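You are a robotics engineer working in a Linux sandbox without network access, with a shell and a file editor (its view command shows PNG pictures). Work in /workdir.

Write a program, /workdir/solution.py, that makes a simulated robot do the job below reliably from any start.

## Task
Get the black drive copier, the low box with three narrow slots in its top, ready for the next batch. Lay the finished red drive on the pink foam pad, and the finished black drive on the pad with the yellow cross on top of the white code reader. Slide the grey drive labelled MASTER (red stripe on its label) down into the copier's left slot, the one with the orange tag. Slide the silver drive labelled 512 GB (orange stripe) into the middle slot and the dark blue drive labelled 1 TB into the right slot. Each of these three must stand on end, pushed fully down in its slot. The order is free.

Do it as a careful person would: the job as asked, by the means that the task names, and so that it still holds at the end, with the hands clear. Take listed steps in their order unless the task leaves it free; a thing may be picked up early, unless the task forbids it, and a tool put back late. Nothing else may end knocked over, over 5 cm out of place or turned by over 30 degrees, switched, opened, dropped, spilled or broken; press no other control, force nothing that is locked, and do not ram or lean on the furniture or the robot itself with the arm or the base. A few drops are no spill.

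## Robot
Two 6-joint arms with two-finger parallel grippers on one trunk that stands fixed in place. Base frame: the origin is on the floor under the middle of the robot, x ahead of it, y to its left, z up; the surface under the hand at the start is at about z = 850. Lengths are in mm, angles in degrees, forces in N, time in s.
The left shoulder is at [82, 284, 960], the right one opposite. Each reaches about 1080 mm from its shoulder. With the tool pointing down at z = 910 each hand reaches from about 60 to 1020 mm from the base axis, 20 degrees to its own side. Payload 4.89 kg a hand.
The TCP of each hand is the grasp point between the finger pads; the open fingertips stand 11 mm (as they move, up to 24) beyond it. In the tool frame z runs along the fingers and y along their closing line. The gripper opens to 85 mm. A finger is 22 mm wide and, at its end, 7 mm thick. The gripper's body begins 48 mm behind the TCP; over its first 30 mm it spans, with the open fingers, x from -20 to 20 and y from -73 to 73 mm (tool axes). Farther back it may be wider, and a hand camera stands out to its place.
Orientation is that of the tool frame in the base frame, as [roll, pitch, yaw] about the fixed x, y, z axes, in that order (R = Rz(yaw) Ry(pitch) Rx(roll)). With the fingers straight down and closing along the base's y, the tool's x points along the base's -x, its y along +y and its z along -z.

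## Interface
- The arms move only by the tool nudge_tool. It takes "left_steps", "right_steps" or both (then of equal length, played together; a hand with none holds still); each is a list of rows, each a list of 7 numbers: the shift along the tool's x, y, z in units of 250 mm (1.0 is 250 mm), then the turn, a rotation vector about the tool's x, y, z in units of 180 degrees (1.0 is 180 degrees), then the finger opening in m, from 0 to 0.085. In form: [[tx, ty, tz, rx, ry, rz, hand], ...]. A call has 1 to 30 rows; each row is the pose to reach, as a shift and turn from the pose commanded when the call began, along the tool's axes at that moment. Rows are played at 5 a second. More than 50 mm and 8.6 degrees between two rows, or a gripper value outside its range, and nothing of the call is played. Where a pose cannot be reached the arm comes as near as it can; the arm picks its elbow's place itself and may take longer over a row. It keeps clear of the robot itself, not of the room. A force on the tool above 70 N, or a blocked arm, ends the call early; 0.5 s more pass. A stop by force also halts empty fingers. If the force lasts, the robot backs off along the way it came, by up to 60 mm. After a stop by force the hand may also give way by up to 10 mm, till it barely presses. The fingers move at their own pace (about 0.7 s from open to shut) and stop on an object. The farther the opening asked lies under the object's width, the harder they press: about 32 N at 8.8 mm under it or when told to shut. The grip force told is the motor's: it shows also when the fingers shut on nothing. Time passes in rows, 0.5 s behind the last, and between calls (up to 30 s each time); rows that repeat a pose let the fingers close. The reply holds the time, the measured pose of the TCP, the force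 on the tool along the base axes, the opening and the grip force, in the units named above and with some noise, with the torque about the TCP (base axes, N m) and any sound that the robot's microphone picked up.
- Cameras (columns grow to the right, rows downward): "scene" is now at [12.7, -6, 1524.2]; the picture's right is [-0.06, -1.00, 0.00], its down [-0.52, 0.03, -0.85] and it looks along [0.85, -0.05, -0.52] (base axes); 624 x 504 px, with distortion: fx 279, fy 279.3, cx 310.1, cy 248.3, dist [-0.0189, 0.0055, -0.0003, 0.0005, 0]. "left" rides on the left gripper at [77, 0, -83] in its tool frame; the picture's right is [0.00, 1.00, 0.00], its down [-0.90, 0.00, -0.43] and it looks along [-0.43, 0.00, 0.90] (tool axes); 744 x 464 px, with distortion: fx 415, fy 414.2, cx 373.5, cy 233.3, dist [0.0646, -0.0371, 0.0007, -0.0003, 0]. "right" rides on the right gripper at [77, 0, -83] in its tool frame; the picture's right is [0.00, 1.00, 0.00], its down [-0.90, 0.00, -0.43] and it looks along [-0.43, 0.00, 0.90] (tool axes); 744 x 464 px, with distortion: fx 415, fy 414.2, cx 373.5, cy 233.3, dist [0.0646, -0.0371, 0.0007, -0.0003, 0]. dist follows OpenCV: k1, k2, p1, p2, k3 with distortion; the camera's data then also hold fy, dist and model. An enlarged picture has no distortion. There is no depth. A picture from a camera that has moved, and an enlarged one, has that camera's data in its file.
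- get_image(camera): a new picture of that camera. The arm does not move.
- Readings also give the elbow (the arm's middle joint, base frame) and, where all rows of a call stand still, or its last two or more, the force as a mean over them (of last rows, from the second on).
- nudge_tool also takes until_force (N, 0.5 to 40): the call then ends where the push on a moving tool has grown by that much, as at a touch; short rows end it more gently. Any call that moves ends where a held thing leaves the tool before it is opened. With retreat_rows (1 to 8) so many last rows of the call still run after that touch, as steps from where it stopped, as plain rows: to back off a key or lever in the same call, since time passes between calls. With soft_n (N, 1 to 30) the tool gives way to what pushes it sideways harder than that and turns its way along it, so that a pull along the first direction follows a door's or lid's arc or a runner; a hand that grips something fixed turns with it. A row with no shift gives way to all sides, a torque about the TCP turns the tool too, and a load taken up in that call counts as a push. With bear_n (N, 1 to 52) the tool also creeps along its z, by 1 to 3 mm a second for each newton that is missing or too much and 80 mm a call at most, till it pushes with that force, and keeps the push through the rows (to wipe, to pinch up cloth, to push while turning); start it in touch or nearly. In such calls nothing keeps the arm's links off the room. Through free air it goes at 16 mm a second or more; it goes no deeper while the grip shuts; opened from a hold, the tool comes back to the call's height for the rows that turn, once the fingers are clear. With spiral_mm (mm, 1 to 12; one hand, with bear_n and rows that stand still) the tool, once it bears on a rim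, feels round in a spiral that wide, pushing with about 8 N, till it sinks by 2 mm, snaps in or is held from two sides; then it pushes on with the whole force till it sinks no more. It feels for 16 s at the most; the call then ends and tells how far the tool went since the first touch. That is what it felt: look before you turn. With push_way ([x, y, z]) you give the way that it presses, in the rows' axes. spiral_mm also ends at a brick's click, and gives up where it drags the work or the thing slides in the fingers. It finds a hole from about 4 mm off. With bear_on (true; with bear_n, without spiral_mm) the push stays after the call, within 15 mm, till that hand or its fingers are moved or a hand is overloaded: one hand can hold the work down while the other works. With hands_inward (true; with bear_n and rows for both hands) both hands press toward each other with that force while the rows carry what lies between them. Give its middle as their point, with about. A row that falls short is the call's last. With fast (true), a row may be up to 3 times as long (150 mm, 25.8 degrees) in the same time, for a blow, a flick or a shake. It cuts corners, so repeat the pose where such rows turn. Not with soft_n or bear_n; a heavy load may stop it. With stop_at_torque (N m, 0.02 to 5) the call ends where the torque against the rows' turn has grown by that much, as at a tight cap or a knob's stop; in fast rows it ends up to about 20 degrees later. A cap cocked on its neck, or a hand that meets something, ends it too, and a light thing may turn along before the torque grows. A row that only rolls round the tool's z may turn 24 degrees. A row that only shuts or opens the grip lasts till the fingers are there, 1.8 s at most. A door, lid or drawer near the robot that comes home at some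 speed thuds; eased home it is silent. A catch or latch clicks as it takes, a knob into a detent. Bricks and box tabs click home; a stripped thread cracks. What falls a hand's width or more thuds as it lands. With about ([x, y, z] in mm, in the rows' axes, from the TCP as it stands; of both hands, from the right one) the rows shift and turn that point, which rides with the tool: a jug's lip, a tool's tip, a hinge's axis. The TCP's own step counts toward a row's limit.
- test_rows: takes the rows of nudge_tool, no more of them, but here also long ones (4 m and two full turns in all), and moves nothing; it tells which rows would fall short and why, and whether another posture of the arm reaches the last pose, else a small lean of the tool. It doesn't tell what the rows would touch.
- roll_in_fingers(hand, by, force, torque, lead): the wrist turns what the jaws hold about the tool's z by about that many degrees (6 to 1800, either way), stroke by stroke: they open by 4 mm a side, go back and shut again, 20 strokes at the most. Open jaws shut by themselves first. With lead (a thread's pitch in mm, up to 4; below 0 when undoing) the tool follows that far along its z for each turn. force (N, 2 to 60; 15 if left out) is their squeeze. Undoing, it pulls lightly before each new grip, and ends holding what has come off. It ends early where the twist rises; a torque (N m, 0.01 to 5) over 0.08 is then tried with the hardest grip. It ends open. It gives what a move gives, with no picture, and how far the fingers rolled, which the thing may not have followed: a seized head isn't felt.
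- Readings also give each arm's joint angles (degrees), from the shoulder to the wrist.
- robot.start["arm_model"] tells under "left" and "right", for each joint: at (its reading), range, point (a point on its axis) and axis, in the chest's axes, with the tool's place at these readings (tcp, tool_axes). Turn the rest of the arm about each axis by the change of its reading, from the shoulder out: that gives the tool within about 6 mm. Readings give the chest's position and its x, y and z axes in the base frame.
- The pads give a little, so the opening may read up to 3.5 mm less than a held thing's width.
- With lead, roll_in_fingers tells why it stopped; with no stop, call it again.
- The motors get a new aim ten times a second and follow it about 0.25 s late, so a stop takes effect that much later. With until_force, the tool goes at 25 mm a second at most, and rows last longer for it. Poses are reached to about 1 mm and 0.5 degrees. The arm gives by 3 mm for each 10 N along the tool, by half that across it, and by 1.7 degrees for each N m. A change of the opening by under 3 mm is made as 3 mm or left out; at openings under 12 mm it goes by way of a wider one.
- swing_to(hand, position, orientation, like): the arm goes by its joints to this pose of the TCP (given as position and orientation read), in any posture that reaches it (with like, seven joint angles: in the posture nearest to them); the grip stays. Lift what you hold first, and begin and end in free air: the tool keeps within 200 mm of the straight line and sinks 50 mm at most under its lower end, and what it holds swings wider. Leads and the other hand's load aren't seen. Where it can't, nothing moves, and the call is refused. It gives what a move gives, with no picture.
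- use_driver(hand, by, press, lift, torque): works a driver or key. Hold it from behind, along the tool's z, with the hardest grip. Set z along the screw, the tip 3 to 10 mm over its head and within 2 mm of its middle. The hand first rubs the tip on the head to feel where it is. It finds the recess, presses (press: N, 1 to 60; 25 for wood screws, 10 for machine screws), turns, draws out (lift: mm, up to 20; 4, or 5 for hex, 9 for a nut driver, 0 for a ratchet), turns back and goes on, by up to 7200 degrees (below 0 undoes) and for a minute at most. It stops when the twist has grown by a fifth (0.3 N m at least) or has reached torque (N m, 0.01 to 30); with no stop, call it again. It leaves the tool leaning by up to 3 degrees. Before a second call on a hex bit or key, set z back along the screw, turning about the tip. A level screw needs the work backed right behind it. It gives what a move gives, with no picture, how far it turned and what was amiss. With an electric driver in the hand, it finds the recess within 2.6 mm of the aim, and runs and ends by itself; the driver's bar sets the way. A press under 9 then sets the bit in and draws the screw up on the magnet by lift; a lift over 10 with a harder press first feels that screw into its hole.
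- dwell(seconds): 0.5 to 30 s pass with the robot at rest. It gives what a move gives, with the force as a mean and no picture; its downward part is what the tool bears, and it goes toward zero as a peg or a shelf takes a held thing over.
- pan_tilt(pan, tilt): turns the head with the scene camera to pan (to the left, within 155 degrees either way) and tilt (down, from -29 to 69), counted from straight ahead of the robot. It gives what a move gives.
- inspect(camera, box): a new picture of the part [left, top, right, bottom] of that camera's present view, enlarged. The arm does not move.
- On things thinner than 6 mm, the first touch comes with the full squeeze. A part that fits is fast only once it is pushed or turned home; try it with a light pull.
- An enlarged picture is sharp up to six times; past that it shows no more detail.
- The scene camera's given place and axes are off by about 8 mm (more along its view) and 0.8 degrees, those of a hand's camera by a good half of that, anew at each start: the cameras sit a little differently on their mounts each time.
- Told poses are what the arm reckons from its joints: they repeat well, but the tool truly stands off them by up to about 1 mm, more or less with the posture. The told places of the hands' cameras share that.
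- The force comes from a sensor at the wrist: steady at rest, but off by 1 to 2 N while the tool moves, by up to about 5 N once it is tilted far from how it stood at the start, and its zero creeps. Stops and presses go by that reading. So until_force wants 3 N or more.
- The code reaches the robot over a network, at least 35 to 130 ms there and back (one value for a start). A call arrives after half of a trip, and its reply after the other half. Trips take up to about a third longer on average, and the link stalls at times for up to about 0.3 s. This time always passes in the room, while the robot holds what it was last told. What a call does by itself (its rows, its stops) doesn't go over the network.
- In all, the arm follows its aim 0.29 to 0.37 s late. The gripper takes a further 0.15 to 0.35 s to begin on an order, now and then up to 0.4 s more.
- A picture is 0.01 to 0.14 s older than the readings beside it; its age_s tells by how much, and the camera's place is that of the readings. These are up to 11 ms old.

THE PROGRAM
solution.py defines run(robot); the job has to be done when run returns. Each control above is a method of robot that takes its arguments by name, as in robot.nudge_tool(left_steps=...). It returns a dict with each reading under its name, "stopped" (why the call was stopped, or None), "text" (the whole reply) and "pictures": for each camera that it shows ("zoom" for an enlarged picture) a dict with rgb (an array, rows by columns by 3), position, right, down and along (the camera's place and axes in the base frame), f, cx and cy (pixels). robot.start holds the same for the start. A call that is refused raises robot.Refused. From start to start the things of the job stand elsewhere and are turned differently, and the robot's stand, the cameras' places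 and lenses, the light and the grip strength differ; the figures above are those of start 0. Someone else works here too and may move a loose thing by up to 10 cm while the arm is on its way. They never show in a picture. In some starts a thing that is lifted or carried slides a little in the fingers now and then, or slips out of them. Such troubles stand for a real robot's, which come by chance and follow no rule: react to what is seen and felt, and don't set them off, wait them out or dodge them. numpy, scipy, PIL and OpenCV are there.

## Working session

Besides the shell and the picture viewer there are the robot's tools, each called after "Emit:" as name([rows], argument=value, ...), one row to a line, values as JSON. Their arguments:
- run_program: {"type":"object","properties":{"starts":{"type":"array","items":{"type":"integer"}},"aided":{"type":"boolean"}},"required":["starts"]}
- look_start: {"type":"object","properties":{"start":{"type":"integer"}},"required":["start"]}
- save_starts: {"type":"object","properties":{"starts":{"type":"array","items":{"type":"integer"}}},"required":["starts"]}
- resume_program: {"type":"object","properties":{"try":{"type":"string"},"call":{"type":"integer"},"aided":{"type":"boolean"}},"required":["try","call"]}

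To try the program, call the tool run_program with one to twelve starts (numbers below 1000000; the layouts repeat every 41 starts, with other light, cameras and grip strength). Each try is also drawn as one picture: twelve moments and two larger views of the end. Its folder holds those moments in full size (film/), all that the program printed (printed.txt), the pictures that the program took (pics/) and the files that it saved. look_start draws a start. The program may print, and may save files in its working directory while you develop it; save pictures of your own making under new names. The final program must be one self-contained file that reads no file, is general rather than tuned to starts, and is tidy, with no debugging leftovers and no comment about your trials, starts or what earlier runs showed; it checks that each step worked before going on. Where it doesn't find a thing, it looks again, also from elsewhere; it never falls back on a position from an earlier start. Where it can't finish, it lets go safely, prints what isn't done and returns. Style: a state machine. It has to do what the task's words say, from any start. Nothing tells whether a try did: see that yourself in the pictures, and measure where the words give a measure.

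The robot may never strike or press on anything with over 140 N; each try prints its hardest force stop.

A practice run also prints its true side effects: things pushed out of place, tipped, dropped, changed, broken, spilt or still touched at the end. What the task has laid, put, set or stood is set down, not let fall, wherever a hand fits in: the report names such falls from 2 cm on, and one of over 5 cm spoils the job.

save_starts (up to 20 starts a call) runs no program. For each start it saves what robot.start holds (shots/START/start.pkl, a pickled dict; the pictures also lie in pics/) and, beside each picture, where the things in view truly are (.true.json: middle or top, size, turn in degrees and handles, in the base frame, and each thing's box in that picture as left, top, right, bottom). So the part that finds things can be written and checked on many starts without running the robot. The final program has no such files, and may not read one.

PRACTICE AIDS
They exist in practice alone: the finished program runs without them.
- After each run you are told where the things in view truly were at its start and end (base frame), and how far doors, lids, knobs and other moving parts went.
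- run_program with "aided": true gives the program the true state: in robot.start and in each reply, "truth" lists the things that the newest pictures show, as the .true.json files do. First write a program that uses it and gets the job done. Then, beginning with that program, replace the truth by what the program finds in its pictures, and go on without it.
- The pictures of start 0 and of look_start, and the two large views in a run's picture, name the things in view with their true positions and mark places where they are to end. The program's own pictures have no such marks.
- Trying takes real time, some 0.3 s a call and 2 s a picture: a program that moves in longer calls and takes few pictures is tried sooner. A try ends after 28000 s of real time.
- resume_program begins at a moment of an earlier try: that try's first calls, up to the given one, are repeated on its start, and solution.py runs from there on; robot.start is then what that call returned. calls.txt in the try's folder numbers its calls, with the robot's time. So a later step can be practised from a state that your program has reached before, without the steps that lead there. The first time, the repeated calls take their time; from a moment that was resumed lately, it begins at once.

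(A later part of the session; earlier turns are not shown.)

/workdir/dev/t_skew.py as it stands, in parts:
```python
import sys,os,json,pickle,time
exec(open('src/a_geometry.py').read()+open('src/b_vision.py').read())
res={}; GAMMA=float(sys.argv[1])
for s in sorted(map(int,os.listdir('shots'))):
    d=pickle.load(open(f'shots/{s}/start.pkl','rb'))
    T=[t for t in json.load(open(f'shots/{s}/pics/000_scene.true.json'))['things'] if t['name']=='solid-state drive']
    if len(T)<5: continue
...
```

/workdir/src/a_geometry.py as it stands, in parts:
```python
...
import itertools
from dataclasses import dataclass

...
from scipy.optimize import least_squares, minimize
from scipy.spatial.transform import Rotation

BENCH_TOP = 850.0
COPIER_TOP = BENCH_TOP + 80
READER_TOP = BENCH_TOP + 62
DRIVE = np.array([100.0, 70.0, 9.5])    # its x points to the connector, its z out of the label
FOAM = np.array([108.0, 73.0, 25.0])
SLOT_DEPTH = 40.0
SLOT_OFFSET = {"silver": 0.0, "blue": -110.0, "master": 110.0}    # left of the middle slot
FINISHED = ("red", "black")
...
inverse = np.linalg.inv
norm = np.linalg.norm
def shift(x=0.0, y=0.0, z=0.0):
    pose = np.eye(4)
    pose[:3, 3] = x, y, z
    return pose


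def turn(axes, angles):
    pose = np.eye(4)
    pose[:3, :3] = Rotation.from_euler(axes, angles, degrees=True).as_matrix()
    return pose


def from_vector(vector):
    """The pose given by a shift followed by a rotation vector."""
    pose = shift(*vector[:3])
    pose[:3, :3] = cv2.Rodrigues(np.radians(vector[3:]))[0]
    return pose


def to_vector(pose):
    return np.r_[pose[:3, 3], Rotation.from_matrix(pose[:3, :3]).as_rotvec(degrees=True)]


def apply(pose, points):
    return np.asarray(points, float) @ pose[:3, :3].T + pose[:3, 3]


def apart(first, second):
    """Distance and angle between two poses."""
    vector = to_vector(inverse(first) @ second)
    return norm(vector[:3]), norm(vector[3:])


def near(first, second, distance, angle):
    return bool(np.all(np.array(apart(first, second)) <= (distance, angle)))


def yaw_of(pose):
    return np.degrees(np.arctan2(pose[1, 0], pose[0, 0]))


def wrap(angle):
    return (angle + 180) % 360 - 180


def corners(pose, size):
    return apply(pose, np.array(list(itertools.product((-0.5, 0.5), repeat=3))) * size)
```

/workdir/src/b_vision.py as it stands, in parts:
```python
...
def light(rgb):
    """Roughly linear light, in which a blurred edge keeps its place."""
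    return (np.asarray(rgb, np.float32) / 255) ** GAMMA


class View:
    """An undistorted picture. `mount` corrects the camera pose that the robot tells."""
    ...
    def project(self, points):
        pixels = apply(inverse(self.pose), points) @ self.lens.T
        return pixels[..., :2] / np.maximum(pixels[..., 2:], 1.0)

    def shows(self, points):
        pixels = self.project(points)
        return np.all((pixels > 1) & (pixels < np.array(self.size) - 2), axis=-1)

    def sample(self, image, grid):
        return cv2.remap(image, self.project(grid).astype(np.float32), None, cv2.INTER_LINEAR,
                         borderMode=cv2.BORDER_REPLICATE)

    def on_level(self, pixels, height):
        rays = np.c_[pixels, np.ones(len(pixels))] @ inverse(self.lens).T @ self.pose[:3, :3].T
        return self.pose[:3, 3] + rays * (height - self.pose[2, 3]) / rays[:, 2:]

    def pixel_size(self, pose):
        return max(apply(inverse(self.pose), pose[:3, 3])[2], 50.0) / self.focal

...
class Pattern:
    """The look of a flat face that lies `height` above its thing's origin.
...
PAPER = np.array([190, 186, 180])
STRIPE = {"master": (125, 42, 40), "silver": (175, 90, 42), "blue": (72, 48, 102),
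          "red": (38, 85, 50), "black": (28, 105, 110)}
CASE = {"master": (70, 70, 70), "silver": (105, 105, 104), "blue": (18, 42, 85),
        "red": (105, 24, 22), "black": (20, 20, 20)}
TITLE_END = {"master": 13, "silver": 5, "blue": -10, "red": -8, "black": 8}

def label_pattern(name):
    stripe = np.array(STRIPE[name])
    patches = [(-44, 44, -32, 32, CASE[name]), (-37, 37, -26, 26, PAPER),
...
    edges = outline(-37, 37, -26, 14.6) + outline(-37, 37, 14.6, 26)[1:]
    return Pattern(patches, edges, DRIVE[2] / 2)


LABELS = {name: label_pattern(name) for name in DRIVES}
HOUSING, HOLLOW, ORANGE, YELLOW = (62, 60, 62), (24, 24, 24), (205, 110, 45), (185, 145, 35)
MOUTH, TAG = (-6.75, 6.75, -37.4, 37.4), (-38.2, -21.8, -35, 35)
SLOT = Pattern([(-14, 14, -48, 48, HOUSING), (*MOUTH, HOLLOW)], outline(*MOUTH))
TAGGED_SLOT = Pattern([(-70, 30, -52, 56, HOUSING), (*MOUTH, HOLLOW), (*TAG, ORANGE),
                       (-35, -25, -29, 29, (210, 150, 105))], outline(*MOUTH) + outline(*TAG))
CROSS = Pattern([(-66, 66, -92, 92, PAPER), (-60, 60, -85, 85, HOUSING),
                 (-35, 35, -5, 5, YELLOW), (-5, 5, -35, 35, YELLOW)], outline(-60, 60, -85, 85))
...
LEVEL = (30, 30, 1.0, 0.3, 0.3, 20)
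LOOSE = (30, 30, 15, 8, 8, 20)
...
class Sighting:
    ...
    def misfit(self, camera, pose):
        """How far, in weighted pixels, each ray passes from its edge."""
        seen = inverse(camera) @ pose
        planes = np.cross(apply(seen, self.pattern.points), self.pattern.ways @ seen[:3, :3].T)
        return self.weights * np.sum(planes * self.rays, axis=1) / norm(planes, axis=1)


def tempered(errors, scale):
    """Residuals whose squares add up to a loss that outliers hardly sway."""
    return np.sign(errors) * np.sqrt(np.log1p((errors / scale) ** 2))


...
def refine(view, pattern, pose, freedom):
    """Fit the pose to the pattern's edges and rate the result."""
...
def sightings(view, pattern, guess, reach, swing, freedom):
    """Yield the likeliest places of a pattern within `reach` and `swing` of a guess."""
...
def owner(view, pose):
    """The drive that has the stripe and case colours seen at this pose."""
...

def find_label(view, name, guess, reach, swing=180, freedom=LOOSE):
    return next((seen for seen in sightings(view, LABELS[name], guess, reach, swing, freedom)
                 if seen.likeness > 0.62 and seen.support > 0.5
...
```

```bash
cd /workdir; sed -i 's/ \*\* GAMMA/ ** 2/' src/b_vision.py; cat >> src/b_vision.py <<'E'
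def adjust(mount, leeway, seen, places, freedom):
    """Fit a camera's mount, and the things that `freedom` names, to sightings by name."""
    free = [name for name in freedom if any(name == other for other, _ in seen)]
    spread = np.concatenate([leeway] + [freedom[name] for name in free])

    def unpack(values):
        changes = [from_vector(vector) for vector in values.reshape(-1, 6)]
        moved = {name: places[name] @ change for name, change in zip(free, changes[1:])}
        return mount @ changes[0], {**places, **moved}

    def errors(values):
        camera, poses = unpack(values)
        return np.concatenate([one.misfit(one.told @ camera, poses[name]) for name, one in seen])

    values = np.zeros(len(spread))
    for scale in (12, 4, 1.5):
        values = least_squares(lambda v: np.r_[tempered(errors(v), scale), v / spread], values).x
    return *unpack(values), np.median(np.abs(errors(values)))


def blob_outline(mask):
    """Points along the rim of the mask's largest patch, and that patch's area."""
    mask = cv2.morphologyEx(mask.astype(np.uint8), cv2.MORPH_OPEN, np.ones((7, 7), np.uint8))
    rims, _ = cv2.findContours(mask, cv2.RETR_EXTERNAL, cv2.CHAIN_APPROX_NONE)
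    if not rims:
        return None, 0.0
    rim = max(rims, key=cv2.contourArea)
    return rim[::max(1, len(rim) // 120), 0].astype(float), cv2.contourArea(rim)


def fit_box(view, rim, size, guess):
    """Shift and turn a level box till it encloses the rim; parts of it may be hidden."""
    def placed(values):
        return shift(*values[:2]) @ guess @ turn("z", values[2])

    def errors(values):
        pixels = view.project(corners(placed(values), size))
        sides = ConvexHull(pixels).equations
        outside = np.max(rim @ sides[:, :2].T + sides[:, 2], axis=1) * view.pixel_size(guess)
        return np.r_[np.where(outside > 0, outside / 2, np.tanh(outside / 2)), values / 30]

    fit = least_squares(errors, np.zeros(3), max_nfev=30)
    return fit.cost / len(rim), placed(fit.x)


def find_foam(view, last=None):
    """The pose of the pink pad; of two that fit equally, the one near its `last` pose."""
    _, redness, greenness = cv2.split(cv2.GaussianBlur(view.tones, (0, 0), 1.2))
    rim, area = blob_outline((redness > 0.18) & (redness < 0.75) & (greenness < 0.12)
                             & (view.rgb[..., 1] > 35))
    if rim is None:
        return None
    middle = shift(*view.on_level(rim, BENCH_TOP + FOAM[2] / 2).mean(axis=0))
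    if area * view.pixel_size(middle) ** 2 < 1500:
        return None
    cost, pose = min((fit_box(view, rim, FOAM - 1, middle @ turn("z", angle))
                      for angle in range(-60, 91, 30)), key=lambda fit: fit[0])
    if last is not None:
        other_cost, other = fit_box(view, rim, FOAM - 1, last)
        if other_cost < cost + 0.05:
            cost, pose = other_cost, other
    return pose if cost < 0.45 else None


def mat_share(view, points):
    """How many of these points show the bare green mat."""
    seen = view.sample(view.tones, np.reshape(points, (1, -1, 3)))[0]
    return np.mean((seen[:, 1] < -0.15) & (seen[:, 2] > -0.12))


E
sed -i 's/^from scipy.spatial.transform/from scipy.spatial import ConvexHull\nfrom scipy.spatial.transform/' src/a_geometry.py
cat > src/c_arm.py <<'E'
# ---------------------------------------------------------------- arms

class Setback(Exception):
    """A step did not work out."""


# Keep-out boxes (x0, x1, y0, y1, z0, z1) about the middle slot's mouth and the yellow cross.
AROUND_COPIER = {
    "bench": (-540, 400, -700, 1200, -130, -80), "copier": (-92, 82, -182, 182, -80, 0),
    "controls": (-114, -90, -160, 52, -60, -20), "monitor": (180, 270, -400, 140, -80, 400),
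    "cabinet": (-5, 340, 222, 640, -80, 420), "cabinet handle": (-42, -5, 575, 615, 70, 300),
    "valve": (-30, -5, 235, 345, -55, 15), "dispenser": (-115, -55, 210, 270, -80, 10),
    "fan": (130, 330, -620, -400, -80, 230), "instruments": (-250, 340, 700, 1200, -80, 200)}
AROUND_READER = {
    "reader": (-76, 98, -106, 106, -62, 0), "button": (-84, -76, -45, -18, -40, -12),
    "post": (72, 98, -96, -68, 0, 245), "boom": (-5, 98, -96, 5, 205, 250),
    "scanner": (-28, 28, -28, 28, 170, 240)}

# Balls (x, y, z, radius) that cover the hand above its fingers, in the tool frame.
HAND = np.array([(0, 52, -42, 21), (0, -52, -42, 21), (0, 50, -75, 23), (0, -50, -75, 23),
                 (0, 18, -68, 24), (0, -18, -68, 24), (0, 0, -95, 32), (-43, 0, -103, 24),
                 (81, 0, -103, 21), (52, 0, -118, 12), (0, 0, -130, 44), (0, 0, -165, 42),
                 (0, 0, -200, 42), (0, 0, -240, 44), (0, 0, -265, 42)], float)
FINGER_WIDTH, FINGER_THICKNESS = 22.0, 7.0
WIDE_OPEN, SQUEEZE = 85.0, 58.0
CAMERA_AT, LINE_OF_SIGHT = np.array([77.0, 0, -83]), np.array([-0.276, 0, 0.961])


def fingertip(opening):
    """How far the fingertips stand beyond the TCP."""
    return 11 + 0.34 * (WIDE_OPEN - opening)


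def hand_at(heading, lean):
    """Fingers down with the camera toward `heading`; `lean` points them toward that side."""
    return turn("ZYX", [heading, -lean, 180])


def finger_marks(opening, margin):
    """Points over the ends of both fingers, in the tool frame."""
    xs = np.linspace(-1, 1, 5) * (FINGER_WIDTH / 2 + margin)
    ys = opening / 2 + np.linspace(0, FINGER_THICKNESS + margin, 4)
    return np.array(list(itertools.product(xs, np.r_[ys, -ys], [fingertip(opening)])))


def boxes_about(pose, boxes):
    limits = np.reshape(list(boxes.values()), (-1, 3, 2))
    return [(pose @ shift(*box.mean(axis=1)), box[:, 1] - box[:, 0]) for box in limits]


class Room:
    """Obstacles, given as the poses and sizes of boxes."""

    def __init__(self, boxes):
        self.frames = inverse(np.array([pose for pose, _ in boxes]))
        self.halves = np.array([size for _, size in boxes])[:, None] / 2

    def clearance(self, points, radii=0.0):
        local = points @ self.frames[:, :3, :3].transpose(0, 2, 1) + self.frames[:, None, :3, 3]
        beyond = np.abs(local) - self.halves
        distance = norm(np.maximum(beyond, 0), axis=2) + np.minimum(beyond.max(axis=2), 0)
        return np.min(distance - radii)


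class Arm:
    """One arm: what it can reach, the room that it takes up, and its moves."""

    def __init__(self, robot, hand):
        self.robot, self.hand, self.reply = robot, hand, robot.start
        self.opening = WIDE_OPEN
        self.mount = None
        model = robot.start["arm_model"][hand]
        points, lateral = np.array(model["point"]), np.array(model["axis"][1])
        flat = points - np.outer(points @ lateral, lateral)
        self.base = robot.start["chest position"] + points[0] @ robot.start["chest axes"]
        self.offset = (points[5] - points[0]) @ lateral
        self.upper, self.fore = norm(flat[3] - flat[1]), norm(flat[4] - flat[3])
        self.neck = abs((points[6] - points[5]) @ model["axis"][5])
        self.length = abs((model["tcp"] - points[5]) @ model["axis"][6])
        self.rest = shift(350, 1.1 * self.base[1], BENCH_TOP + 350) @ hand_at(180, 0)

    @property
    def pose(self):
        return (shift(*self.reply[f"{self.hand}_position"])
                @ turn("xyz", self.reply[f"{self.hand}_orientation"]))

    @property
    def holds_drive(self):
        return (self.opening == SQUEEZE and self.reply[f"{self.hand}_grip_force"] > 5
                and self.reply[f"{self.hand}_grip_width"] > DRIVE[1] - 5)

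    def bearing(self, tool):
        """The direction of the arm's plane, in radians."""
        x, y, _ = apply(tool, [0, 0, -self.length]) - self.base
        return np.arctan2(y, x) - np.arcsin(np.clip(self.offset / np.hypot(x, y), -1, 1))

    def links(self, tool):
        """Points along the wrist and forearm, or None where the pose is out of easy reach."""
        bearing = self.bearing(tool)
        ahead = np.array([np.cos(bearing), np.sin(bearing), 0])
        lateral = np.array([-ahead[1], ahead[0], 0])
        neck = np.cross(tool[:3, 2], lateral)
        neck /= norm(neck)
        knuckle = apply(tool, [0, 0, -self.length]) - self.neck * neck
        wrist = knuckle - self.offset * lateral
        reach = wrist - self.base
        span = norm(reach)
        twisted = tool[:3, 0] @ neck > np.cos(np.radians(12))
        if twisted or span > self.upper + self.fore - 12 or reach @ ahead < 170 or span < 230:
            return None
        along = (span ** 2 + self.upper ** 2 - self.fore ** 2) / (2 * span)
        rise = np.sqrt(self.upper ** 2 - along ** 2)
        elbow = self.base + (along * reach + rise * np.cross(reach, lateral)) / span
        return np.vstack([knuckle + np.outer([60, 20, -15], neck),
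                          np.linspace(knuckle, wrist + 0.15 * (wrist - knuckle), 5),
                          np.linspace(wrist, elbow, 10)])

    def clearance(self, tool, room):
        """How far hand and arm stay from the obstacles, the fingers aside."""
        links = self.links(tool)
        if links is None:
            return -np.inf
        return room.clearance(np.vstack([apply(tool, HAND[:, :3]), links]),
                              np.r_[HAND[:, 3], np.full(len(links), 44.0)])

    def steps(self, waypoints, stride):
        """Poses from here through the waypoints that keep the wrist off its end stop."""
        def coordinates(tool):
            heading, roll, pitch = Rotation.from_matrix(
                (tool @ turn("x", 180))[:3, :3]).as_euler("ZXY", degrees=True)
            bearing = np.degrees(self.bearing(tool))
            return np.r_[tool[:3, 3], bearing + (heading - bearing) % 360, roll, pitch]

        poses = []
        for begin, end in itertools.pairwise(map(coordinates, [self.pose, *waypoints])):
            way = end - begin
            count = int(max(norm(way[:3]) / stride, np.abs(way[3:]).sum() / 8)) + 2
            for share in [*((np.arange(count - 1) + 0.5) / (count - 1)), 1.0]:
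                at = begin + share * way
                poses.append(shift(*at[:3]) @ turn("ZXY", at[3:]) @ turn("x", 180))
        return poses

    def play(self, poses, **options):
        """Go through the poses; return why the robot stopped short, or None."""
        holding = self.holds_drive
        for first in range(0, len(poses), 20):
            origin = inverse(self.pose)
            rows = [(to_vector(origin @ pose) / np.repeat([250, 180], 3)).tolist()
                    + [self.opening / 1000] for pose in poses[first:first + 20]]
            self.reply = self.robot.nudge_tool(**{f"{self.hand}_steps": rows}, **options)
            if holding and not self.holds_drive:
                raise Setback("the drive left the fingers")
            if self.reply["stopped"]:
                break
        return self.reply["stopped"]

    def move(self, *waypoints, stride=20):
        stopped = self.play(self.steps(waypoints, stride))
        if stopped:
            raise Setback(stopped)

    def feel(self, target, force, stride=3):
        """Creep toward the target till something pushes back."""
        return self.play(self.steps([target], stride), until_force=force)

    def grip(self, opening):
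        self.opening = opening
        self.play([self.pose])

    def travel(self, target, room, load=None):
        """Move by a clear route; `load` is a held drive's pose in the tool frame."""
        if load is None:
            tips = finger_marks(self.opening, 2)
        else:
            grid = itertools.product(np.linspace(-0.5, 0.5, 5), (-0.5, 0, 0.5), (-0.5, 0.5))
            tips = np.vstack([finger_marks(DRIVE[1], 2), apply(load, list(grid) * DRIVE)])

        def gap(tool):
            return min(self.clearance(tool, room), room.clearance(apply(tool, tips)))

        def raised(tool, height):
            return shift(z=max(height - tool[2, 3], 0)) @ tool

        here = self.pose
        needed = min(gap(here) - 2, gap(target) - 2, 12)
        level = max(here[2, 3], target[2, 3])
        hub = shift(470, self.base[1] / 4, BENCH_TOP) @ hand_at(180, 0)
        routes = [[], [raised(here, level)], [raised(target, level)]]
        for height in level + np.array([25, 60, 120]):
            routes.append([raised(here, height), raised(target, height)])
        for height in level + np.array([0, 60, 120]):
            routes.append([raised(pose, height) for pose in (here, hub, target)])
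        for route in routes:
            if all(gap(tool) > needed for tool in self.steps(route + [target], 15)):
                return self.move(*route, target, stride=40 if load is None else 25)
        raise Setback("there is no clear way for the arm")

    def viewpoint(self, point, room, distance=190, heading=180, lean=15):
        """A clear pose from which the camera sees the point, as near as may be to the one asked."""
        options = itertools.product((0, -25, 25, -50, 50, -90, 90), (0, -15, -30, -45), (0, 60))
        for swing, tilt, farther in sorted(options, key=lambda option: np.abs(option).sum()):
            tool = (shift(*point) @ hand_at(heading + swing, max(lean + tilt, -45))
                    @ shift(*-(CAMERA_AT + (distance + farther) * LINE_OF_SIGHT)))
            if min(self.clearance(tool, room),
                   room.clearance(apply(tool, finger_marks(WIDE_OPEN, 0)))) > 30:
                return tool
        return None

    def look(self):
        picture = self.robot.get_image(camera=self.hand)["pictures"][self.hand]
        return View(picture, np.eye(4) if self.mount is None else self.mount)


def grasp_on_drive(heading, lean, along=0.0, gap=1.0):
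    """The tool in a lying drive's frame, its shut fingers `gap` above the drive's underside."""
    drop = (fingertip(DRIVE[1]) * np.cos(np.radians(lean))
            + FINGER_WIDTH / 2 * abs(np.sin(np.radians(lean))))
    return turn("z", heading) @ shift(along, 0, drop + gap - DRIVE[2] / 2) @ hand_at(0, lean)


E
cat > dev/t_reach.py <<'E'
import sys,os,json,pickle,time
exec(''.join(open('src/'+f).read() for f in('a_geometry.py','b_vision.py','c_arm.py')))
class R: pass
np.set_printoptions(precision=0,suppress=True,linewidth=200)
leans=(20,0,-20,-30,-35,-40,-45)
print(leans)
for s in (0,2,6,8,11,14,15,20,21,26):
    r=R(); r.start=pickle.load(open(f'shots/{s}/start.pkl','rb'))
    th=json.load(open(f'shots/{s}/pics/000_scene.true.json'))['things']
    T=[t for t in th if t['name']=='solid-state drive']; T.sort(key=lambda t:(t['centre'][2],t['centre'][1]))
    B=shift(*T[4]['centre'][:2],930)@turn('z',T[4]['yaw']+90); X=B@shift(-175,-415,-18)
    room=Room(boxes_about(B,AROUND_COPIER)+boxes_about(X,AROUND_READER))
    print(s,B[:2,3])
    for h in('left','right'):
        a=Arm(r,h); o=''
        def best(P,l,hs): return max(max(a.clearance(P@shift(z=z)@turn('z',q)@grasp_on_drive(0,l),room) if all(a.links(P@shift(z=zz)@turn('z',q)@grasp_on_drive(0,l)) is not None for zz in (0,35)) else -99 for z in(0,)) for q in hs)
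        for n,P,hs in(('red',B@shift(z=5),(90,270)),('blk',B@shift(0,-110,5),(90,270)),('rdr',X@shift(z=15),(90,270)),('rdr+',X@shift(z=15),(0,180,105,110))):
            o+=f' {n} '+' '.join(f'{best(P,l,hs):3.0f}'.replace('-99','  .') for l in leans)
        print('  ',h[0],o)
E
python3 dev/t_reach.py
```

```text
(20, 0, -20, -30, -35, -40, -45)
0 [863.  73.]
   l  red  25   .  25  33  28  10  -7 blk   .   .   .  22  17  17  15 rdr   .   .   .   .   6   9  15 rdr+   .   .   .  -0   6   9  15
   r  red   .   .   .   .  10   2  -9 blk -13   . -13 -32 -45 -54 -55 rdr -20 -64 -20   2   6   2   4 rdr+ -47 -64 -20   2   6   9  15
2 [786.  86.]
   l  red  39  20  39  36  28  10  -7 blk  37  38  37  14   9   9  12 rdr -20   . -20   2   6   9  15 rdr+   .   . -21   2   6   9  15
   r  red  39   .  39  25  13   1  -9 blk   2  38   2 -32 -46 -50 -57 rdr -20 -64 -20   2   6   3   4 rdr+ -47 -64 -20   2   6   9  15
6 [857.  25.]
   l  red  22   .  22  29  28  10  -7 blk   .   .   .   .  13  13  15 rdr   .   .   .   .   .   .  15 rdr+   .   .   .   .   6   9  15
   r  red  39   .  39  27  15   6  -6 blk  -1  38  -1 -31 -47 -52 -55 rdr -20 -64 -20   2   6   7   4 rdr+ -47 -64 -20   2   6   9  15
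8 [817. 178.]
   l  red  39  32  39  36  34  26  -7 blk  39  38  39  27  23  23  15 rdr -20   . -20   2   6   9  15 rdr+ -20   . -20   2   6   9  15
   r  red   .   .   .   .   . -10 -17 blk -26   . -26 -39 -48 -61 -55 rdr -20 -64 -20   2  -2  -3   4 rdr+ -47 -64 -20   2   6   9  15
11 [855.  44.]
   l  red  37   .  37  36  28  10  -7 blk   .   .   .  35  31  26  15 rdr   .   .   .   2   6   9  15 rdr+   .   .   .   2   6   9  15
   r  red  24   .  24   2 -11 -23 -32 blk -10  20 -10 -35 -46 -58 -64 rdr -20 -64 -20   1 -10  -3   4 rdr+ -47 -64 -20   2   6   9  15
14 [783. 213.]
   l  red  39  36  39  36  34  26  15 blk  39  38  39  36  28  26  15 rdr -20 -64 -20   2   6   9  15 rdr+ -20 -64 -20   2   6   9  15
   r  red   .   .   .   .   . -21 -28 blk -24   . -24 -38 -52 -66 -55 rdr -20 -64 -20   1  -9  -3   4 rdr+ -47 -64 -20   2   6   9  15
15 [844. 202.]
   l  red  39  35  39  36  28  10  -7 blk  39  38  39  30  26  26  15 rdr -20   . -20   2   6   9  15 rdr+ -20   . -20   2   6   9  15
   r  red   .   .   .   .   .   .   . blk   .   .   .   .   . -60 -47 rdr -20 -64 -20   2  -2  -3   4 rdr+ -47 -64 -20   2   6   9  15
20 [833.  15.]
   l  red  31   .  31  36  28  10  -7 blk   .   .   .  28  23  23  15 rdr   .   .   .   2   6   9  15 rdr+   .   .   .  -0   6   9  15
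   r  red  39   .  39  15   1 -12 -24 blk  -2  37  -2 -31 -40 -53 -62 rdr -20 -64 -20   2  -2  -3   4 rdr+ -47 -64 -20   2   6   9  15
21 [834. -17.]
   l  red  21   .  21  29  28  10  -7 blk   .   .   .   .  13  13  15 rdr   .   .   .   .   .   .  15 rdr+   .   .   .   .   6   9  15
   r  red  39   .  39  30  18   6  -6 blk  39  38  39 -31 -47 -52 -59 rdr -20 -64 -20   2   6   6   4 rdr+ -47 -64 -20   2   6   9  15
26 [780. -26.]
   l  red  22  24  22  30  28  10  -7 blk  39   .  39  19  14  14  15 rdr   .   .   .   2   6   9  15 rdr+   .   .   .  -0   6   9  15
   r  red  39  38  39  34  20   4 -10 blk  39  38  39  36  34  26  15 rdr -20 -64 -20   2   6  -0   4 rdr+ -47 -64 -20   2   6   9  15
```

```bash
cd /workdir; python3 - <<'E'
s=open('src/b_vision.py').read()
a=s.index('def label_pattern'); b=s.index('HOUSING, HOLLOW')
s=s[:a]+'''def label_pattern(name, end):
    """A drive's labelled face, as far toward the connector as x = `end`."""
    stripe = np.array(STRIPE[name])
    patches = [(-44, end, -32, 32, CASE[name]), (-37, 37, -26, 26, PAPER),
               (-37, 37, 14.6, 26, stripe), (-33, 31, 17.8, 22.4, 0.6 * stripe + 0.4 * PAPER),
               (-33, TITLE_END[name], -2.5, 11, 0.42 * PAPER),
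               (-33, -3, -21, -7, 0.88 * PAPER), (6, 32, -21, -7.5, 0.6 * PAPER)]
    edges = [(-36, y, min(36, end), y) for y in (-26, 14.6, 26)]
    edges += [(x, y0, x, y1) for x in (-37, 37) if x < end for y0, y1 in ((-25, 14), (16, 25))]
    return Pattern(patches, edges, DRIVE[2] / 2)


LABEL = {name: label_pattern(name, 44) for name in DRIVES}
LABEL_IN_SLOT = {name: label_pattern(name, 4) for name in SLOT_OFFSET}
'''+s[b:]
a=s.index('def find_label'); b=s.index('def adjust')
s=s[:a]+'''def find_label(view, name, guess, reach, swing=180, freedom=LOOSE, patterns=LABEL):
    return next((seen for seen in sightings(view, patterns[name], guess, reach, swing, freedom)
                 if seen.likeness > 0.62 and seen.support > 0.5
                 and owner(view, seen.pose) == name), None)


'''+s[b:]
open('src/b_vision.py','w').write(s)
E
cat > src/d_job.py <<'E'
# ---------------------------------------------------------------- the job

class State(Enum):
    SURVEY = auto()
    CHOOSE = auto()
    EXAMINE = auto()
    GRASP = auto()
    LAY = auto()
    INSERT = auto()
    RECOVER = auto()
    SEARCH = auto()
    CHECK = auto()
    END = auto()


@dataclass
class Plan:
    """How to take a drive (`grasp`, in its frame) and where it goes (`place`, in the anchor's)."""
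    arm: Arm
    grasp: np.ndarray
    opening: float
    anchor: str
    place: np.ndarray
    then: State


UPRIGHT = turn("ZY", [180, 90])    # connector down, label toward the robot
SEAT = {name: shift(0, offset, DRIVE[0] / 2 - SLOT_DEPTH) @ UPRIGHT
        for name, offset in SLOT_OFFSET.items()}
LEFT_SLOT = shift(y=SLOT_OFFSET["master"])
TRIES_PER_DRIVE = 10


class Job:
    def __init__(self, robot):
        self.robot = robot
        self.arms = [Arm(robot, "left"), Arm(robot, "right")]
        self.arm = self.arms[0]
        self.head_mount = np.eye(4)
        self.poses = {}
        self.tries = dict.fromkeys(DRIVES, 0)
        self.name = self.plan = self.load = None

    def run(self):
        handlers = {State.SURVEY: self.survey, State.CHOOSE: self.choose,
                    State.EXAMINE: self.examine, State.GRASP: self.grasp, State.LAY: self.lay,
                    State.INSERT: self.insert, State.RECOVER: self.recover,
                    State.SEARCH: self.search, State.CHECK: self.check}
        state = State.SURVEY
        while state is not State.END:
            try:
                state = handlers[state]()
            except (Setback, self.robot.Refused) as setback:
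                print(f"{state.name.lower()} ({self.name}): {setback}")
                state = State.END if state in (State.SURVEY, State.RECOVER) else State.RECOVER
        undone = [name for name in DRIVES if not self.is_done(name)]
        print(f"Not in place: {', '.join(undone)}" if undone else "All five drives are in place.")

    # -- what is known

    def room(self, *without):
        boxes = boxes_about(self.poses["copier"], AROUND_COPIER)
        boxes += boxes_about(self.poses["reader"], AROUND_READER)
        sizes = {"foam": FOAM, **dict.fromkeys(DRIVES, DRIVE)}
        return Room(boxes + [(pose, sizes[name]) for name, pose in self.poses.items()
                             if name in sizes and name not in without])

    def is_done(self, name):
        anchor = {"red": "foam", "black": "reader"}.get(name, "copier")
        if name not in self.poses or anchor not in self.poses:
            return False
        pose = inverse(self.poses[anchor]) @ self.poses[name]
        if name in SEAT:
            return (np.all(np.abs(pose[:3, 3] - SEAT[name][:3, 3]) < (10, 8, 3))
                    and abs(pose[2, 0]) > 0.98)
        limits, top = ((62, 45), FOAM[2] / 2) if name == "red" else ((58, 83), 0)
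        return (np.all(np.abs(corners(pose, DRIVE)[:, :2]) < limits)
                and abs(pose[2, 3] - top - DRIVE[2] / 2) < 5 and abs(pose[2, 2]) > 0.99)

    def settle(self, view, seen):
        """A sighting's pose, levelled if the drive is seen to lie on a hard top."""
        pose = seen.pose
        slack = 2 + 8 * view.pixel_size(pose)
        for top in (BENCH_TOP, READER_TOP, COPIER_TOP):
            level = shift(*pose[:2, 3], top + DRIVE[2] / 2) @ turn("z", yaw_of(pose))
            if near(pose, level, min(slack, 8), 2.5):
                level[:3, 3] = view.on_level(view.project([pose[:3, 3]]), level[2, 3])[0]
                return refine(view, seen.pattern, level, LEVEL).pose
        return pose

    def locate(self, view, name, reach=130, swing=180):
        """Look for a drive near its last pose and note where it is now."""
        seen = find_label(view, name, self.poses[name], reach, swing)
        if seen:
            self.poses[name] = self.settle(view, seen)
        return seen

    def locate_others(self, view):
        for name in DRIVES:
            if (name != self.name and name in self.poses and not self.is_done(name)
                    and view.shows(corners(self.poses[name], DRIVE)).all()):
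                self.locate(view, name)

    def locate_in_hand(self, view):
        seen = find_label(view, self.name, self.arm.pose @ self.load, 30, 10)
        if seen:
            self.load = inverse(self.arm.pose) @ seen.pose
        return seen

    def head_view(self, points=None):
        """A picture from the head, enlarged to the points if there are any."""
        if points is None:
            self.overview = self.robot.get_image(camera="scene")["pictures"]["scene"]
            return View(self.overview, self.head_mount)
        whole = View(self.overview, self.head_mount)
        pixels, size = whole.project(points), np.array(whole.size)
        half = size / 2 * np.clip(np.max(np.ptp(pixels, axis=0) / size), 1 / 6, 1)
        middle = np.clip((pixels.min(axis=0) + pixels.max(axis=0)) / 2, half, size - half)
        box = np.r_[middle - half, middle + half].round().astype(int).tolist()
        return View(self.robot.inspect(camera="scene", box=box)["pictures"]["zoom"],
                    self.head_mount)

    # -- shared moves

    def use(self, arm):
        if arm is not self.arm:
            self.arm.travel(self.arm.rest, self.room())
            self.arm = arm

    def look_at(self, point, **how):
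        tool = self.arm.viewpoint(point, self.room(), **how)
        if tool is None:
            raise Setback("the camera cannot be brought there")
        self.arm.opening = WIDE_OPEN
        self.arm.travel(tool, self.room())
        return self.arm.look()

    def sight_all(self, view, reach):
        found = [(name, find_label(view, name, self.poses[name], reach, 10))
                 for name in DRIVES if name in self.poses]
        found.append(("tag", find(view, TAGGED_SLOT, self.poses["copier"] @ LEFT_SLOT,
                                  reach, 10, LOOSE)))
        return [(name, seen) for name, seen in found if seen]

    def calibrate(self, tour):
        """Learn how the hand's camera sits on its mount by seeing things from several sides."""
        seen = []
        for point, distance, heading, lean in tour:
            seen += self.sight_all(
                self.look_at(point, distance=distance, heading=heading, lean=lean), 60)
        names = [name for name, _ in seen]
        if not seen or max(map(names.count, names)) < 3:
            raise Setback("too little was seen to calibrate the camera")
        places = {name: one.pose for name, one in seen}
        self.arm.mount, places, error = adjust(np.eye(4), (5, 5, 6, 0.6, 0.6, 0.6), seen, places,
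                                               dict.fromkeys(places, LOOSE))
        return places

    # -- planning

    def grasp_options(self, view, arm, shapes):
        """Yield merit, grasp and opening for each shape that the arm has room for."""
        pose, room = self.poses[self.name], self.room(self.name)
        on_mat = corners(pose, DRIVE)[:, 2].max() < BENCH_TOP + DRIVE[2] + 3
        for heading, lean, along, merit in shapes:
            centred = grasp_on_drive(heading, lean, along)
            space = min(arm.clearance(shift(z=up) @ pose @ centred, room) for up in (0, 35))
            if space < 5:
                continue
            options = []
            for opening, aside, cost in ((81, 0, 0), (76, 0, 3), (77, 1.5, 5), (77, -1.5, 5)):
                grasp = centred @ shift(y=aside)
                marks = apply(pose @ grasp, finger_marks(opening, 1.5))
                if room.clearance(marks) > 0:
                    marks[:, 2] = BENCH_TOP
                    covered = 1 - mat_share(view, marks) if on_mat else 0
                    options.append((merit + min(space, 20) - cost - 40 * covered, grasp, opening))
            if options:
                yield max(options, key=lambda option: option[0])

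    def best_plan(self, view, shapes, anchor, places, then):
        best, room = (-np.inf, None), self.room(self.name)
        for arm in self.arms:
            for merit, grasp, opening in self.grasp_options(view, arm, shapes):
                merit -= 0 if arm is self.arm else 25
                for place, cost in places:
                    if merit - cost + 20 <= best[0]:
                        continue
                    tool = self.poses[anchor] @ place @ grasp
                    space = min(arm.clearance(shift(z=up) @ tool, room) for up in (0, 10))
                    score = merit - cost + min(space, 20)
                    if space > 5 and score > best[0]:
                        best = score, Plan(arm, grasp, opening, anchor, place, then)
        return best[1]

    def free_places(self, heading):
        """Places on the bare front of the bench, in the copier's frame, with their cost."""
        here = (inverse(self.poses["copier"]) @ self.poses[self.name])[:2, 3]
        others = [pose[:2, 3] for name, pose in self.poses.items() if name != self.name]
        places = []
        for x, y in itertools.product((-330, -370, -410), range(-40, 241, 40)):
            place = shift(x, y, BENCH_TOP - COPIER_TOP + DRIVE[2] / 2) @ turn("z", heading)
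            if norm(others - (self.poses["copier"] @ place)[:2, 3], axis=1).min() > 135:
                places.append((place, norm(here - (x, y)) / 30))
        return places

    def make_plan(self, view):
        """Straight to the goal if the drive lies well for that, else to a better place first."""
        if self.name in SEAT:
            plan = None
            if abs(wrap(yaw_of(self.poses[self.name]) - 180)) < 50:
                plan = self.best_plan(view, [(0, 45, -20, 0)], "copier", [(SEAT[self.name], 0)],
                                      State.INSERT)
        else:
            anchor, top, angles = (("foam", FOAM[2] / 2, (0, 180)) if self.name == "red"
                                   else ("reader", 0, (90, 270, 100, 280, 110, 290, 0, 180)))
            places = [(shift(z=top + DRIVE[2] / 2) @ turn("z", angle), k // 2)
                      for k, angle in enumerate(angles)]
            shapes = [(heading, lean, along, -abs(lean) / 5 - abs(along) / 5)
                      for heading in (0, 180) for lean in (20, 0, -20, -30, -35, -40, -45)
                      for along in (0, 10, 20, -10, -20)]
            plan = self.best_plan(view, shapes, anchor, places, State.LAY)
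        shapes = [(heading, lean, along, -abs(lean) / 3 - abs(along) / 3)
                  for heading in (0, 180) for lean in (0, 20, -20, 40, -40)
                  for along in (0, 15, -15, 30, -30, 42, -42)]
        return plan or self.best_plan(view, shapes, "copier",
                                      self.free_places(180 if self.name in SEAT else 90), State.LAY)

    # -- states

    def survey(self):
        """Clear the head's view, find everything, and calibrate the cameras on it."""
        for arm in self.arms:
            back = arm.rest.copy()
            back[1, 3] = arm.pose[1, 3]
            back[0, 3] = 420
            arm.move(back, arm.rest, stride=40)
        self.robot.pan_tilt(pan=0, tilt=44)
        self.head_view()
        view = self.head_view(corners(shift(680, -30, BENCH_TOP), (440, 1000, 0)))
        tag = find(view, TAGGED_SLOT, shift(800, 150, COPIER_TOP), 300, 20, LOOSE)
        cross = find(view, CROSS, shift(650, -300, READER_TOP), 300, 20, LOOSE)
        if not tag or not cross:
            raise Setback("the copier or the reader was not found")
        self.poses["copier"] = tag.pose @ inverse(LEFT_SLOT)
        self.poses["reader"] = cross.pose
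        seen = [("tag", tag)]
        for name in DRIVES:
            top = COPIER_TOP if name in FINISHED else BENCH_TOP
            one = find_label(view, name, shift(650, 100, top + DRIVE[2] / 2), 400)
            if one:
                self.poses[name] = one.pose
                seen.append((name, one))
        middle = np.mean([self.poses[name][:3, 3] for name in SEAT], axis=0)
        top = apply(self.poses["copier"], [-20, 30, 0])
        places = self.calibrate([(middle, 270, 135, 10), (middle, 270, 230, 10),
                                 (middle, 160, 180, 15), (top, 260, 200, -15),
                                 (top, 200, 160, -25)])
        self.head_mount, _, error = adjust(np.eye(4), (10, 10, 14, 1, 1, 1),
                                           [s for s in seen if s[0] in places], places, {})
        view.pose = view.told @ self.head_mount
        tag = places.pop("tag")
        self.poses.update(places)
        self.poses["copier"] = shift(*tag[:2, 3], COPIER_TOP) @ turn("z", yaw_of(tag)) @ inverse(LEFT_SLOT)
        self.poses["reader"] = find(view, CROSS, shift(*cross.pose[:2, 3], READER_TOP), 60, 20).pose
        self.poses["foam"] = find_foam(view)
        return State.CHOOSE

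    def choose(self):
        for name in DRIVES:
            if not self.is_done(name) and self.tries[name] < TRIES_PER_DRIVE:
                self.name = name
                self.tries[name] += 1
                return State.EXAMINE if name in self.poses else State.SEARCH
        return State.CHECK

    def examine(self):
        view = self.look_at(self.poses[self.name][:3, 3])
        before = self.poses[self.name]
        if not self.locate(view, self.name):
            return State.SEARCH
        self.locate_others(view)
        if apart(before, self.poses[self.name])[0] > 40:
            return State.CHOOSE
        self.plan = self.make_plan(view)
        if self.plan is None:
            raise Setback("there is no room to take the drive")
        return State.GRASP

    def grasp(self):
        plan, name = self.plan, self.name
        self.use(plan.arm)
        arm, planned = self.arm, self.poses[name]
        arm.opening = plan.opening
        arm.travel(shift(z=35) @ planned @ plan.grasp, self.room())
        if not self.locate(arm.look(), name) or not near(planned, self.poses[name], 6, 5):
            return State.CHOOSE
        tool = self.poses[name] @ plan.grasp
        arm.move(shift(z=28) @ tool)
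        arm.feel(tool, 6, stride=5)
        if arm.pose[2, 3] > tool[2, 3] + 2:
            raise Setback("a finger landed on something")
        arm.grip(SQUEEZE)
        if not arm.holds_drive:
            raise Setback("the fingers missed the drive")
        self.load = inverse(arm.pose) @ self.poses[name]
        self.load[1, 3] = 0
        arm.move(shift(z=18) @ arm.pose, stride=8)
        self.locate_in_hand(arm.look())
        return plan.then

    def tool_for(self, drive, up=0.0):
        return shift(z=up) @ drive @ inverse(self.load)

    def lay(self):
        arm, plan, name = self.arm, self.plan, self.name
        if plan.anchor == "foam":
            for _ in range(3):
                last = self.poses["foam"]
                arm.travel(self.tool_for(shift(y=75) @ last @ plan.place, 50), self.room(name),
                           self.load)
                found = find_foam(arm.look(), last)
                if found is None:
                    raise Setback("the foam pad is not where it was")
                self.poses["foam"] = found
                if near(last, found, 8, 6):
                    break
        goal = self.poses[plan.anchor] @ plan.place
        arm.travel(self.tool_for(goal, 12), self.room(name), self.load)
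        if self.locate_in_hand(arm.look()):
            arm.move(self.tool_for(goal, 8))
        arm.feel(self.tool_for(goal, -5), 5)
        self.poses[name] = arm.pose @ self.load
        if abs(self.poses[name][2, 3] - goal[2, 3]) > 4.5:
            raise Setback("the drive did not come to rest where it should")
        arm.grip(80)
        back = -arm.pose[:3, 2] * 40
        arm.move(shift(*back) @ arm.pose)
        if not self.locate(arm.look(), name, 40, 20):
            return State.SEARCH
        return State.CHOOSE

    def insert(self):
        arm, name = self.arm, self.name
        mouth = shift(y=SLOT_OFFSET[name])
        slot = self.poses["copier"] @ mouth
        seat = inverse(mouth) @ self.plan.place
        arm.travel(self.tool_for(slot @ seat, SLOT_DEPTH + 25), self.room(name), self.load)
        for dx, dy in ((0, 0), (0, 0), (2, 0), (-2, 0), (0, 2.5), (0, -2.5)):
            for _ in range(4):
                view = arm.look()
                self.locate_in_hand(view)
                seen = find(view, SLOT, slot, 8, 0)
                if seen:
                    slot = shift(*seen.pose[:3, 3]) @ turn("z", yaw_of(seen.pose))
                above = self.tool_for(slot @ seat, SLOT_DEPTH + 14)
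                if near(arm.pose, above, 4, 2):
                    break
                arm.move(above)
            goal = slot @ shift(dx, dy) @ seat
            arm.move(self.tool_for(goal, SLOT_DEPTH + 6))
            arm.feel(self.tool_for(goal, -4), 8)
            if (arm.pose @ self.load)[2, 3] < goal[2, 3] + SLOT_DEPTH - 8:
                break
            arm.move(shift(z=14) @ arm.pose)
        else:
            raise Setback("the drive does not enter its slot")
        arm.feel(shift(z=-10) @ arm.pose, 15, stride=1.5)
        arm.grip(80)
        self.poses[name] = arm.pose @ self.load
        arm.move(arm.pose @ shift(z=-45))
        seen = find_label(arm.look(), name, self.poses[name], 30, 10, patterns=LABEL_IN_SLOT)
        if not seen:
            return State.SEARCH
        self.poses[name] = seen.pose
        return State.CHOOSE

    def recover(self):
        arm = self.arm
        if arm.holds_drive:
            return State.END
        arm.grip(WIDE_OPEN)
        arm.move(arm.pose @ shift(z=-40))
        return State.SEARCH

    def search(self):
        self.arm.travel(self.arm.rest, self.room())
        view = self.head_view(corners(shift(680, -30, BENCH_TOP), (440, 1000, 0)))
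        self.poses.pop(self.name, None)
        for top in (BENCH_TOP, COPIER_TOP):
            seen = find_label(view, self.name, shift(650, 0, top + DRIVE[2] / 2), 450)
            if seen:
                self.poses[self.name] = self.settle(view, seen)
                break
        else:
            self.tries[self.name] = TRIES_PER_DRIVE
        return State.CHOOSE

    def check(self):
        self.arm.travel(self.arm.rest, self.room())
        self.head_view(corners(shift(720, -80, BENCH_TOP), (340, 800, 0)))
        return State.END


def run(robot):
    Job(robot).run()
E
sed -i 's/^from dataclasses import dataclass/from dataclasses import dataclass\nfrom enum import Enum, auto/' src/a_geometry.py
cat > dev/tail.py <<'E'


# ======== development logging
import time as _t, sys as _sys
np.set_printoptions(precision=1, suppress=True, linewidth=200)
class _Proxy:
    def __init__(s, r):
        s._r = r; s.start = r.start; s.Refused = r.Refused; s.truth = []; s.n = 0; s.time = 0; s._keep(r.start)
    def _keep(s, r):
        t = r.get('truth')
        if t and r.get('pictures'): s.truth = t['things'] if isinstance(t, dict) else t
    def __getattr__(s, k):
        f = getattr(s._r, k)
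        def g(**kw):
            r = f(**kw); s.n += 1; s._keep(r); s.time = r.get('time_s', s.time)
            if k == 'nudge_tool':
                h = 'left' if 'left_steps' in kw else 'right'
                extra = [l for l in r['text'].split('\n') if not l.startswith(('left', 'right', 'chest', 'head', 'time', 'stops so far'))]
                print(f" #{s.n} t{s.time} {h[0]} n{len(kw[h+'_steps'])} {r[h+'_position']} {r[h+'_orientation']} F{r[h+'_contact_force']} g{r[h+'_grip_width']}/{r[h+'_grip_force']}", {a: b for a, b in kw.items() if 'steps' not in a} or '', ' | '.join(extra).replace('the force on the tool changed by as much as was asked; the commanded pose now lies on the row\'s line, as far along as the tool got', 'touch'))
            else: print(f" #{s.n} {k} {kw}")
            return r
        return g
def _err(pose, kind='solid-state drive'):
    T = [t for t in _P.truth if t['name'] == kind]
    if not T: return ''
    t = min(T, key=lambda t: norm(np.array(t.get('centre', t.get('top')))[:2] - pose[:2, 3]))
    c = np.array(t.get('centre', t.get('top')))
    return f"err {pose[:3,3]-c} tyaw {t.get('yaw')} ttilt {t.get('tilt')}"
def _fmt(p): return f"{p[:3,3]} yaw {yaw_of(p):.1f} tilt {np.degrees(np.arccos(np.clip(p[2,2],-1,1))):.1f}"
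_fl, _f, _ff, _adj = find_label, find, find_foam, adjust
def find_label(view, name, *a, **k):
    s = _fl(view, name, *a, **k)
    print('    label', name, 'None' if s is None else f"{_fmt(s.pose)} like {s.likeness:.2f} sup {s.support:.2f} {_err(s.pose)}")
    return s
def find(view, pattern, *a, **k):
    s = _f(view, pattern, *a, **k)
    n = {id(SLOT): 'slot', id(TAGGED_SLOT): 'tag', id(CROSS): 'cross'}.get(id(pattern), 'other')
    print('    find', n, 'None' if s is None else f"{_fmt(s.pose)} like {s.likeness:.2f} sup {s.support:.2f} {_err(s.pose, 'code reader pad' if n=='cross' else 'drive copier source slot')}")
    return s
def find_foam(*a, **k):
    p = _ff(*a, **k); print('    foam', None if p is None else _fmt(p) + ' ' + _err(p, 'antistatic foam pad')); return p
def adjust(*a):
    t = _t.time(); r = _adj(*a); print('    adjust', to_vector(r[0]).round(2).tolist(), 'res', round(r[2], 2), 'secs', round(_t.time() - t, 1), {n: _fmt(p) for n, p in r[1].items()}); return r
def _wrap(n):
    f = getattr(Job, n)
    def g(s, *a, **k):
        print('STATE', n, s.name, 't', _P.time); t = _t.process_time()
        r = f(s, *a, **k)
        if n == 'examine' and r is State.GRASP: print('    plan', s.plan.arm.hand, to_vector(s.plan.grasp @ turn('x', 180)), s.plan.opening, s.plan.anchor, _fmt(s.plan.place), 'cpu', round(_t.process_time() - t, 1))
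        return r
    setattr(Job, n, g)
for _n in [s.name.lower() for s in State if s is not State.END]: _wrap(_n)
_lih = Job.locate_in_hand
def _lih2(s, *a, **k):
    b = s.load.copy(); r = _lih(s, *a, **k); print('    inhand change', to_vector(inverse(b) @ s.load)); return r
Job.locate_in_hand = _lih2
def run(robot):
    global _P
    _P = _Proxy(robot)
    import io, contextlib, traceback
    with open('log.txt', 'w') as f, contextlib.redirect_stdout(f):
        try: Job(_P).run()
        except Exception: traceback.print_exc(file=f)
    print(''.join(l for l in open('log.txt') if not l.startswith((' #', '    ', 'STATE')))[-900:])
E
cat > dev/build.sh <<'E'
cd /workdir; cat src/a_geometry.py src/b_vision.py src/c_arm.py src/d_job.py > solution.py
for f in "$@"; do cat dev/$f.py >> solution.py; done
python3 -c "import solution" && wc -l solution.py
E
sh dev/build.sh tail
```

```text
1105 solution.py
```

Emit:
run_program(starts=[0], aided=true)

```text
start 0: the program ran to its end; ended at 7 s after 5 calls; force stops 0; side effects: none; picture: runs/005_start0/film.png
truly, at the start (base frame, mm): solid-state drive middle [863.0, 73.0, 935.0], turned -90.0 degrees; antistatic foam pad middle [668.0, -30.0, 863.0]; solid-state drive middle [863.0, -37.0, 935.0], turned -90.0 degrees; code reader pad top [685.0, -341.0, 912.0], turned -90.0 degrees; solid-state drive middle [611.0, 315.0, 855.0], turned 135.0 degrees; solid-state drive middle [669.0, 195.0, 855.0], turned -1.0 degrees; solid-state drive middle [627.0, 83.0, 855.0], turned 151.0 degrees; cleanroom wiper middle [677.0, 459.0, 853.0], its own corners [[621.0, 510.0, 851.0], [619.0, 505.0, 851.0], [624.0, 503.0, 852.0], [631.0, 507.0, 854.0]], 30% lying open; solvent dispenser middle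 [780.0, 314.0, 894.0], turned -90.0 degrees; desiccator door middle [880.0, 496.0, 1114.0], turned to 0.0 degrees (shut 0.0, open 105.0); desiccator nitrogen valve middle [847.0, 365.0, 900.0], turned to -0.0 degrees (shut 0.0, open 90.0); memory card middle [642.0, 575.0, 852.0], turned -80.0 degrees; antistatic brush middle [801.0, 470.0, 857.0], turned -87.0 degrees; flash drive middle [697.0, 564.0, 855.0], turned -98.0 degrees; desiccator power switch middle [883.0, 467.0, 896.0], turned to 7.0 degrees (shut -7.0, open 7.0); drive copier mode dial middle [760.0, 107.0, 891.0], turned to -60.0 degrees (shut -60.0, open 60.0)
truly, at the end (base frame, mm): solid-state drive middle [863.0, 73.0, 935.0], turned -90.0 degrees; antistatic foam pad middle [668.0, -30.0, 863.0]; solid-state drive middle [863.0, -37.0, 935.0], turned -90.0 degrees; code reader pad top [685.0, -341.0, 912.0], turned -90.0 degrees; solid-state drive middle [611.0, 315.0, 855.0], turned 135.0 degrees; solid-state drive middle [669.0, 195.0, 855.0], turned -1.0 degrees; solid-state drive middle [627.0, 83.0, 855.0], turned 151.0 degrees; code reader scan button middle [609.0, -372.0, 886.0], slid to -0.0 (shut 0.0, open 2.0)
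truly, parts that move: desiccator door turns from 0 (shut) to 105 (open) degrees: 0 at the start, 0 to 0 on the way, 0 at the end; desiccator nitrogen valve turns from 0 (shut) to 90 (open) degrees: -0 at the start, -0 to -0 on the way, -0 at the end; desiccator power switch turns from -7 (shut) to 7 (open) degrees: 7 at the start, 7 to 7 on the way, 7 at the end; drive copier mode dial turns from -60 (shut) to 60 (open) degrees: -60 at the start, -60 to -60 on the way, -60 at the end; code reader scan button slides from 0 (shut) to 2 (open) mm: -0 at the start, -0 to -0 on the way, -0 at the end
survey (None): the copier or the reader was not found
Not in place: red, black, silver, blue, master
```

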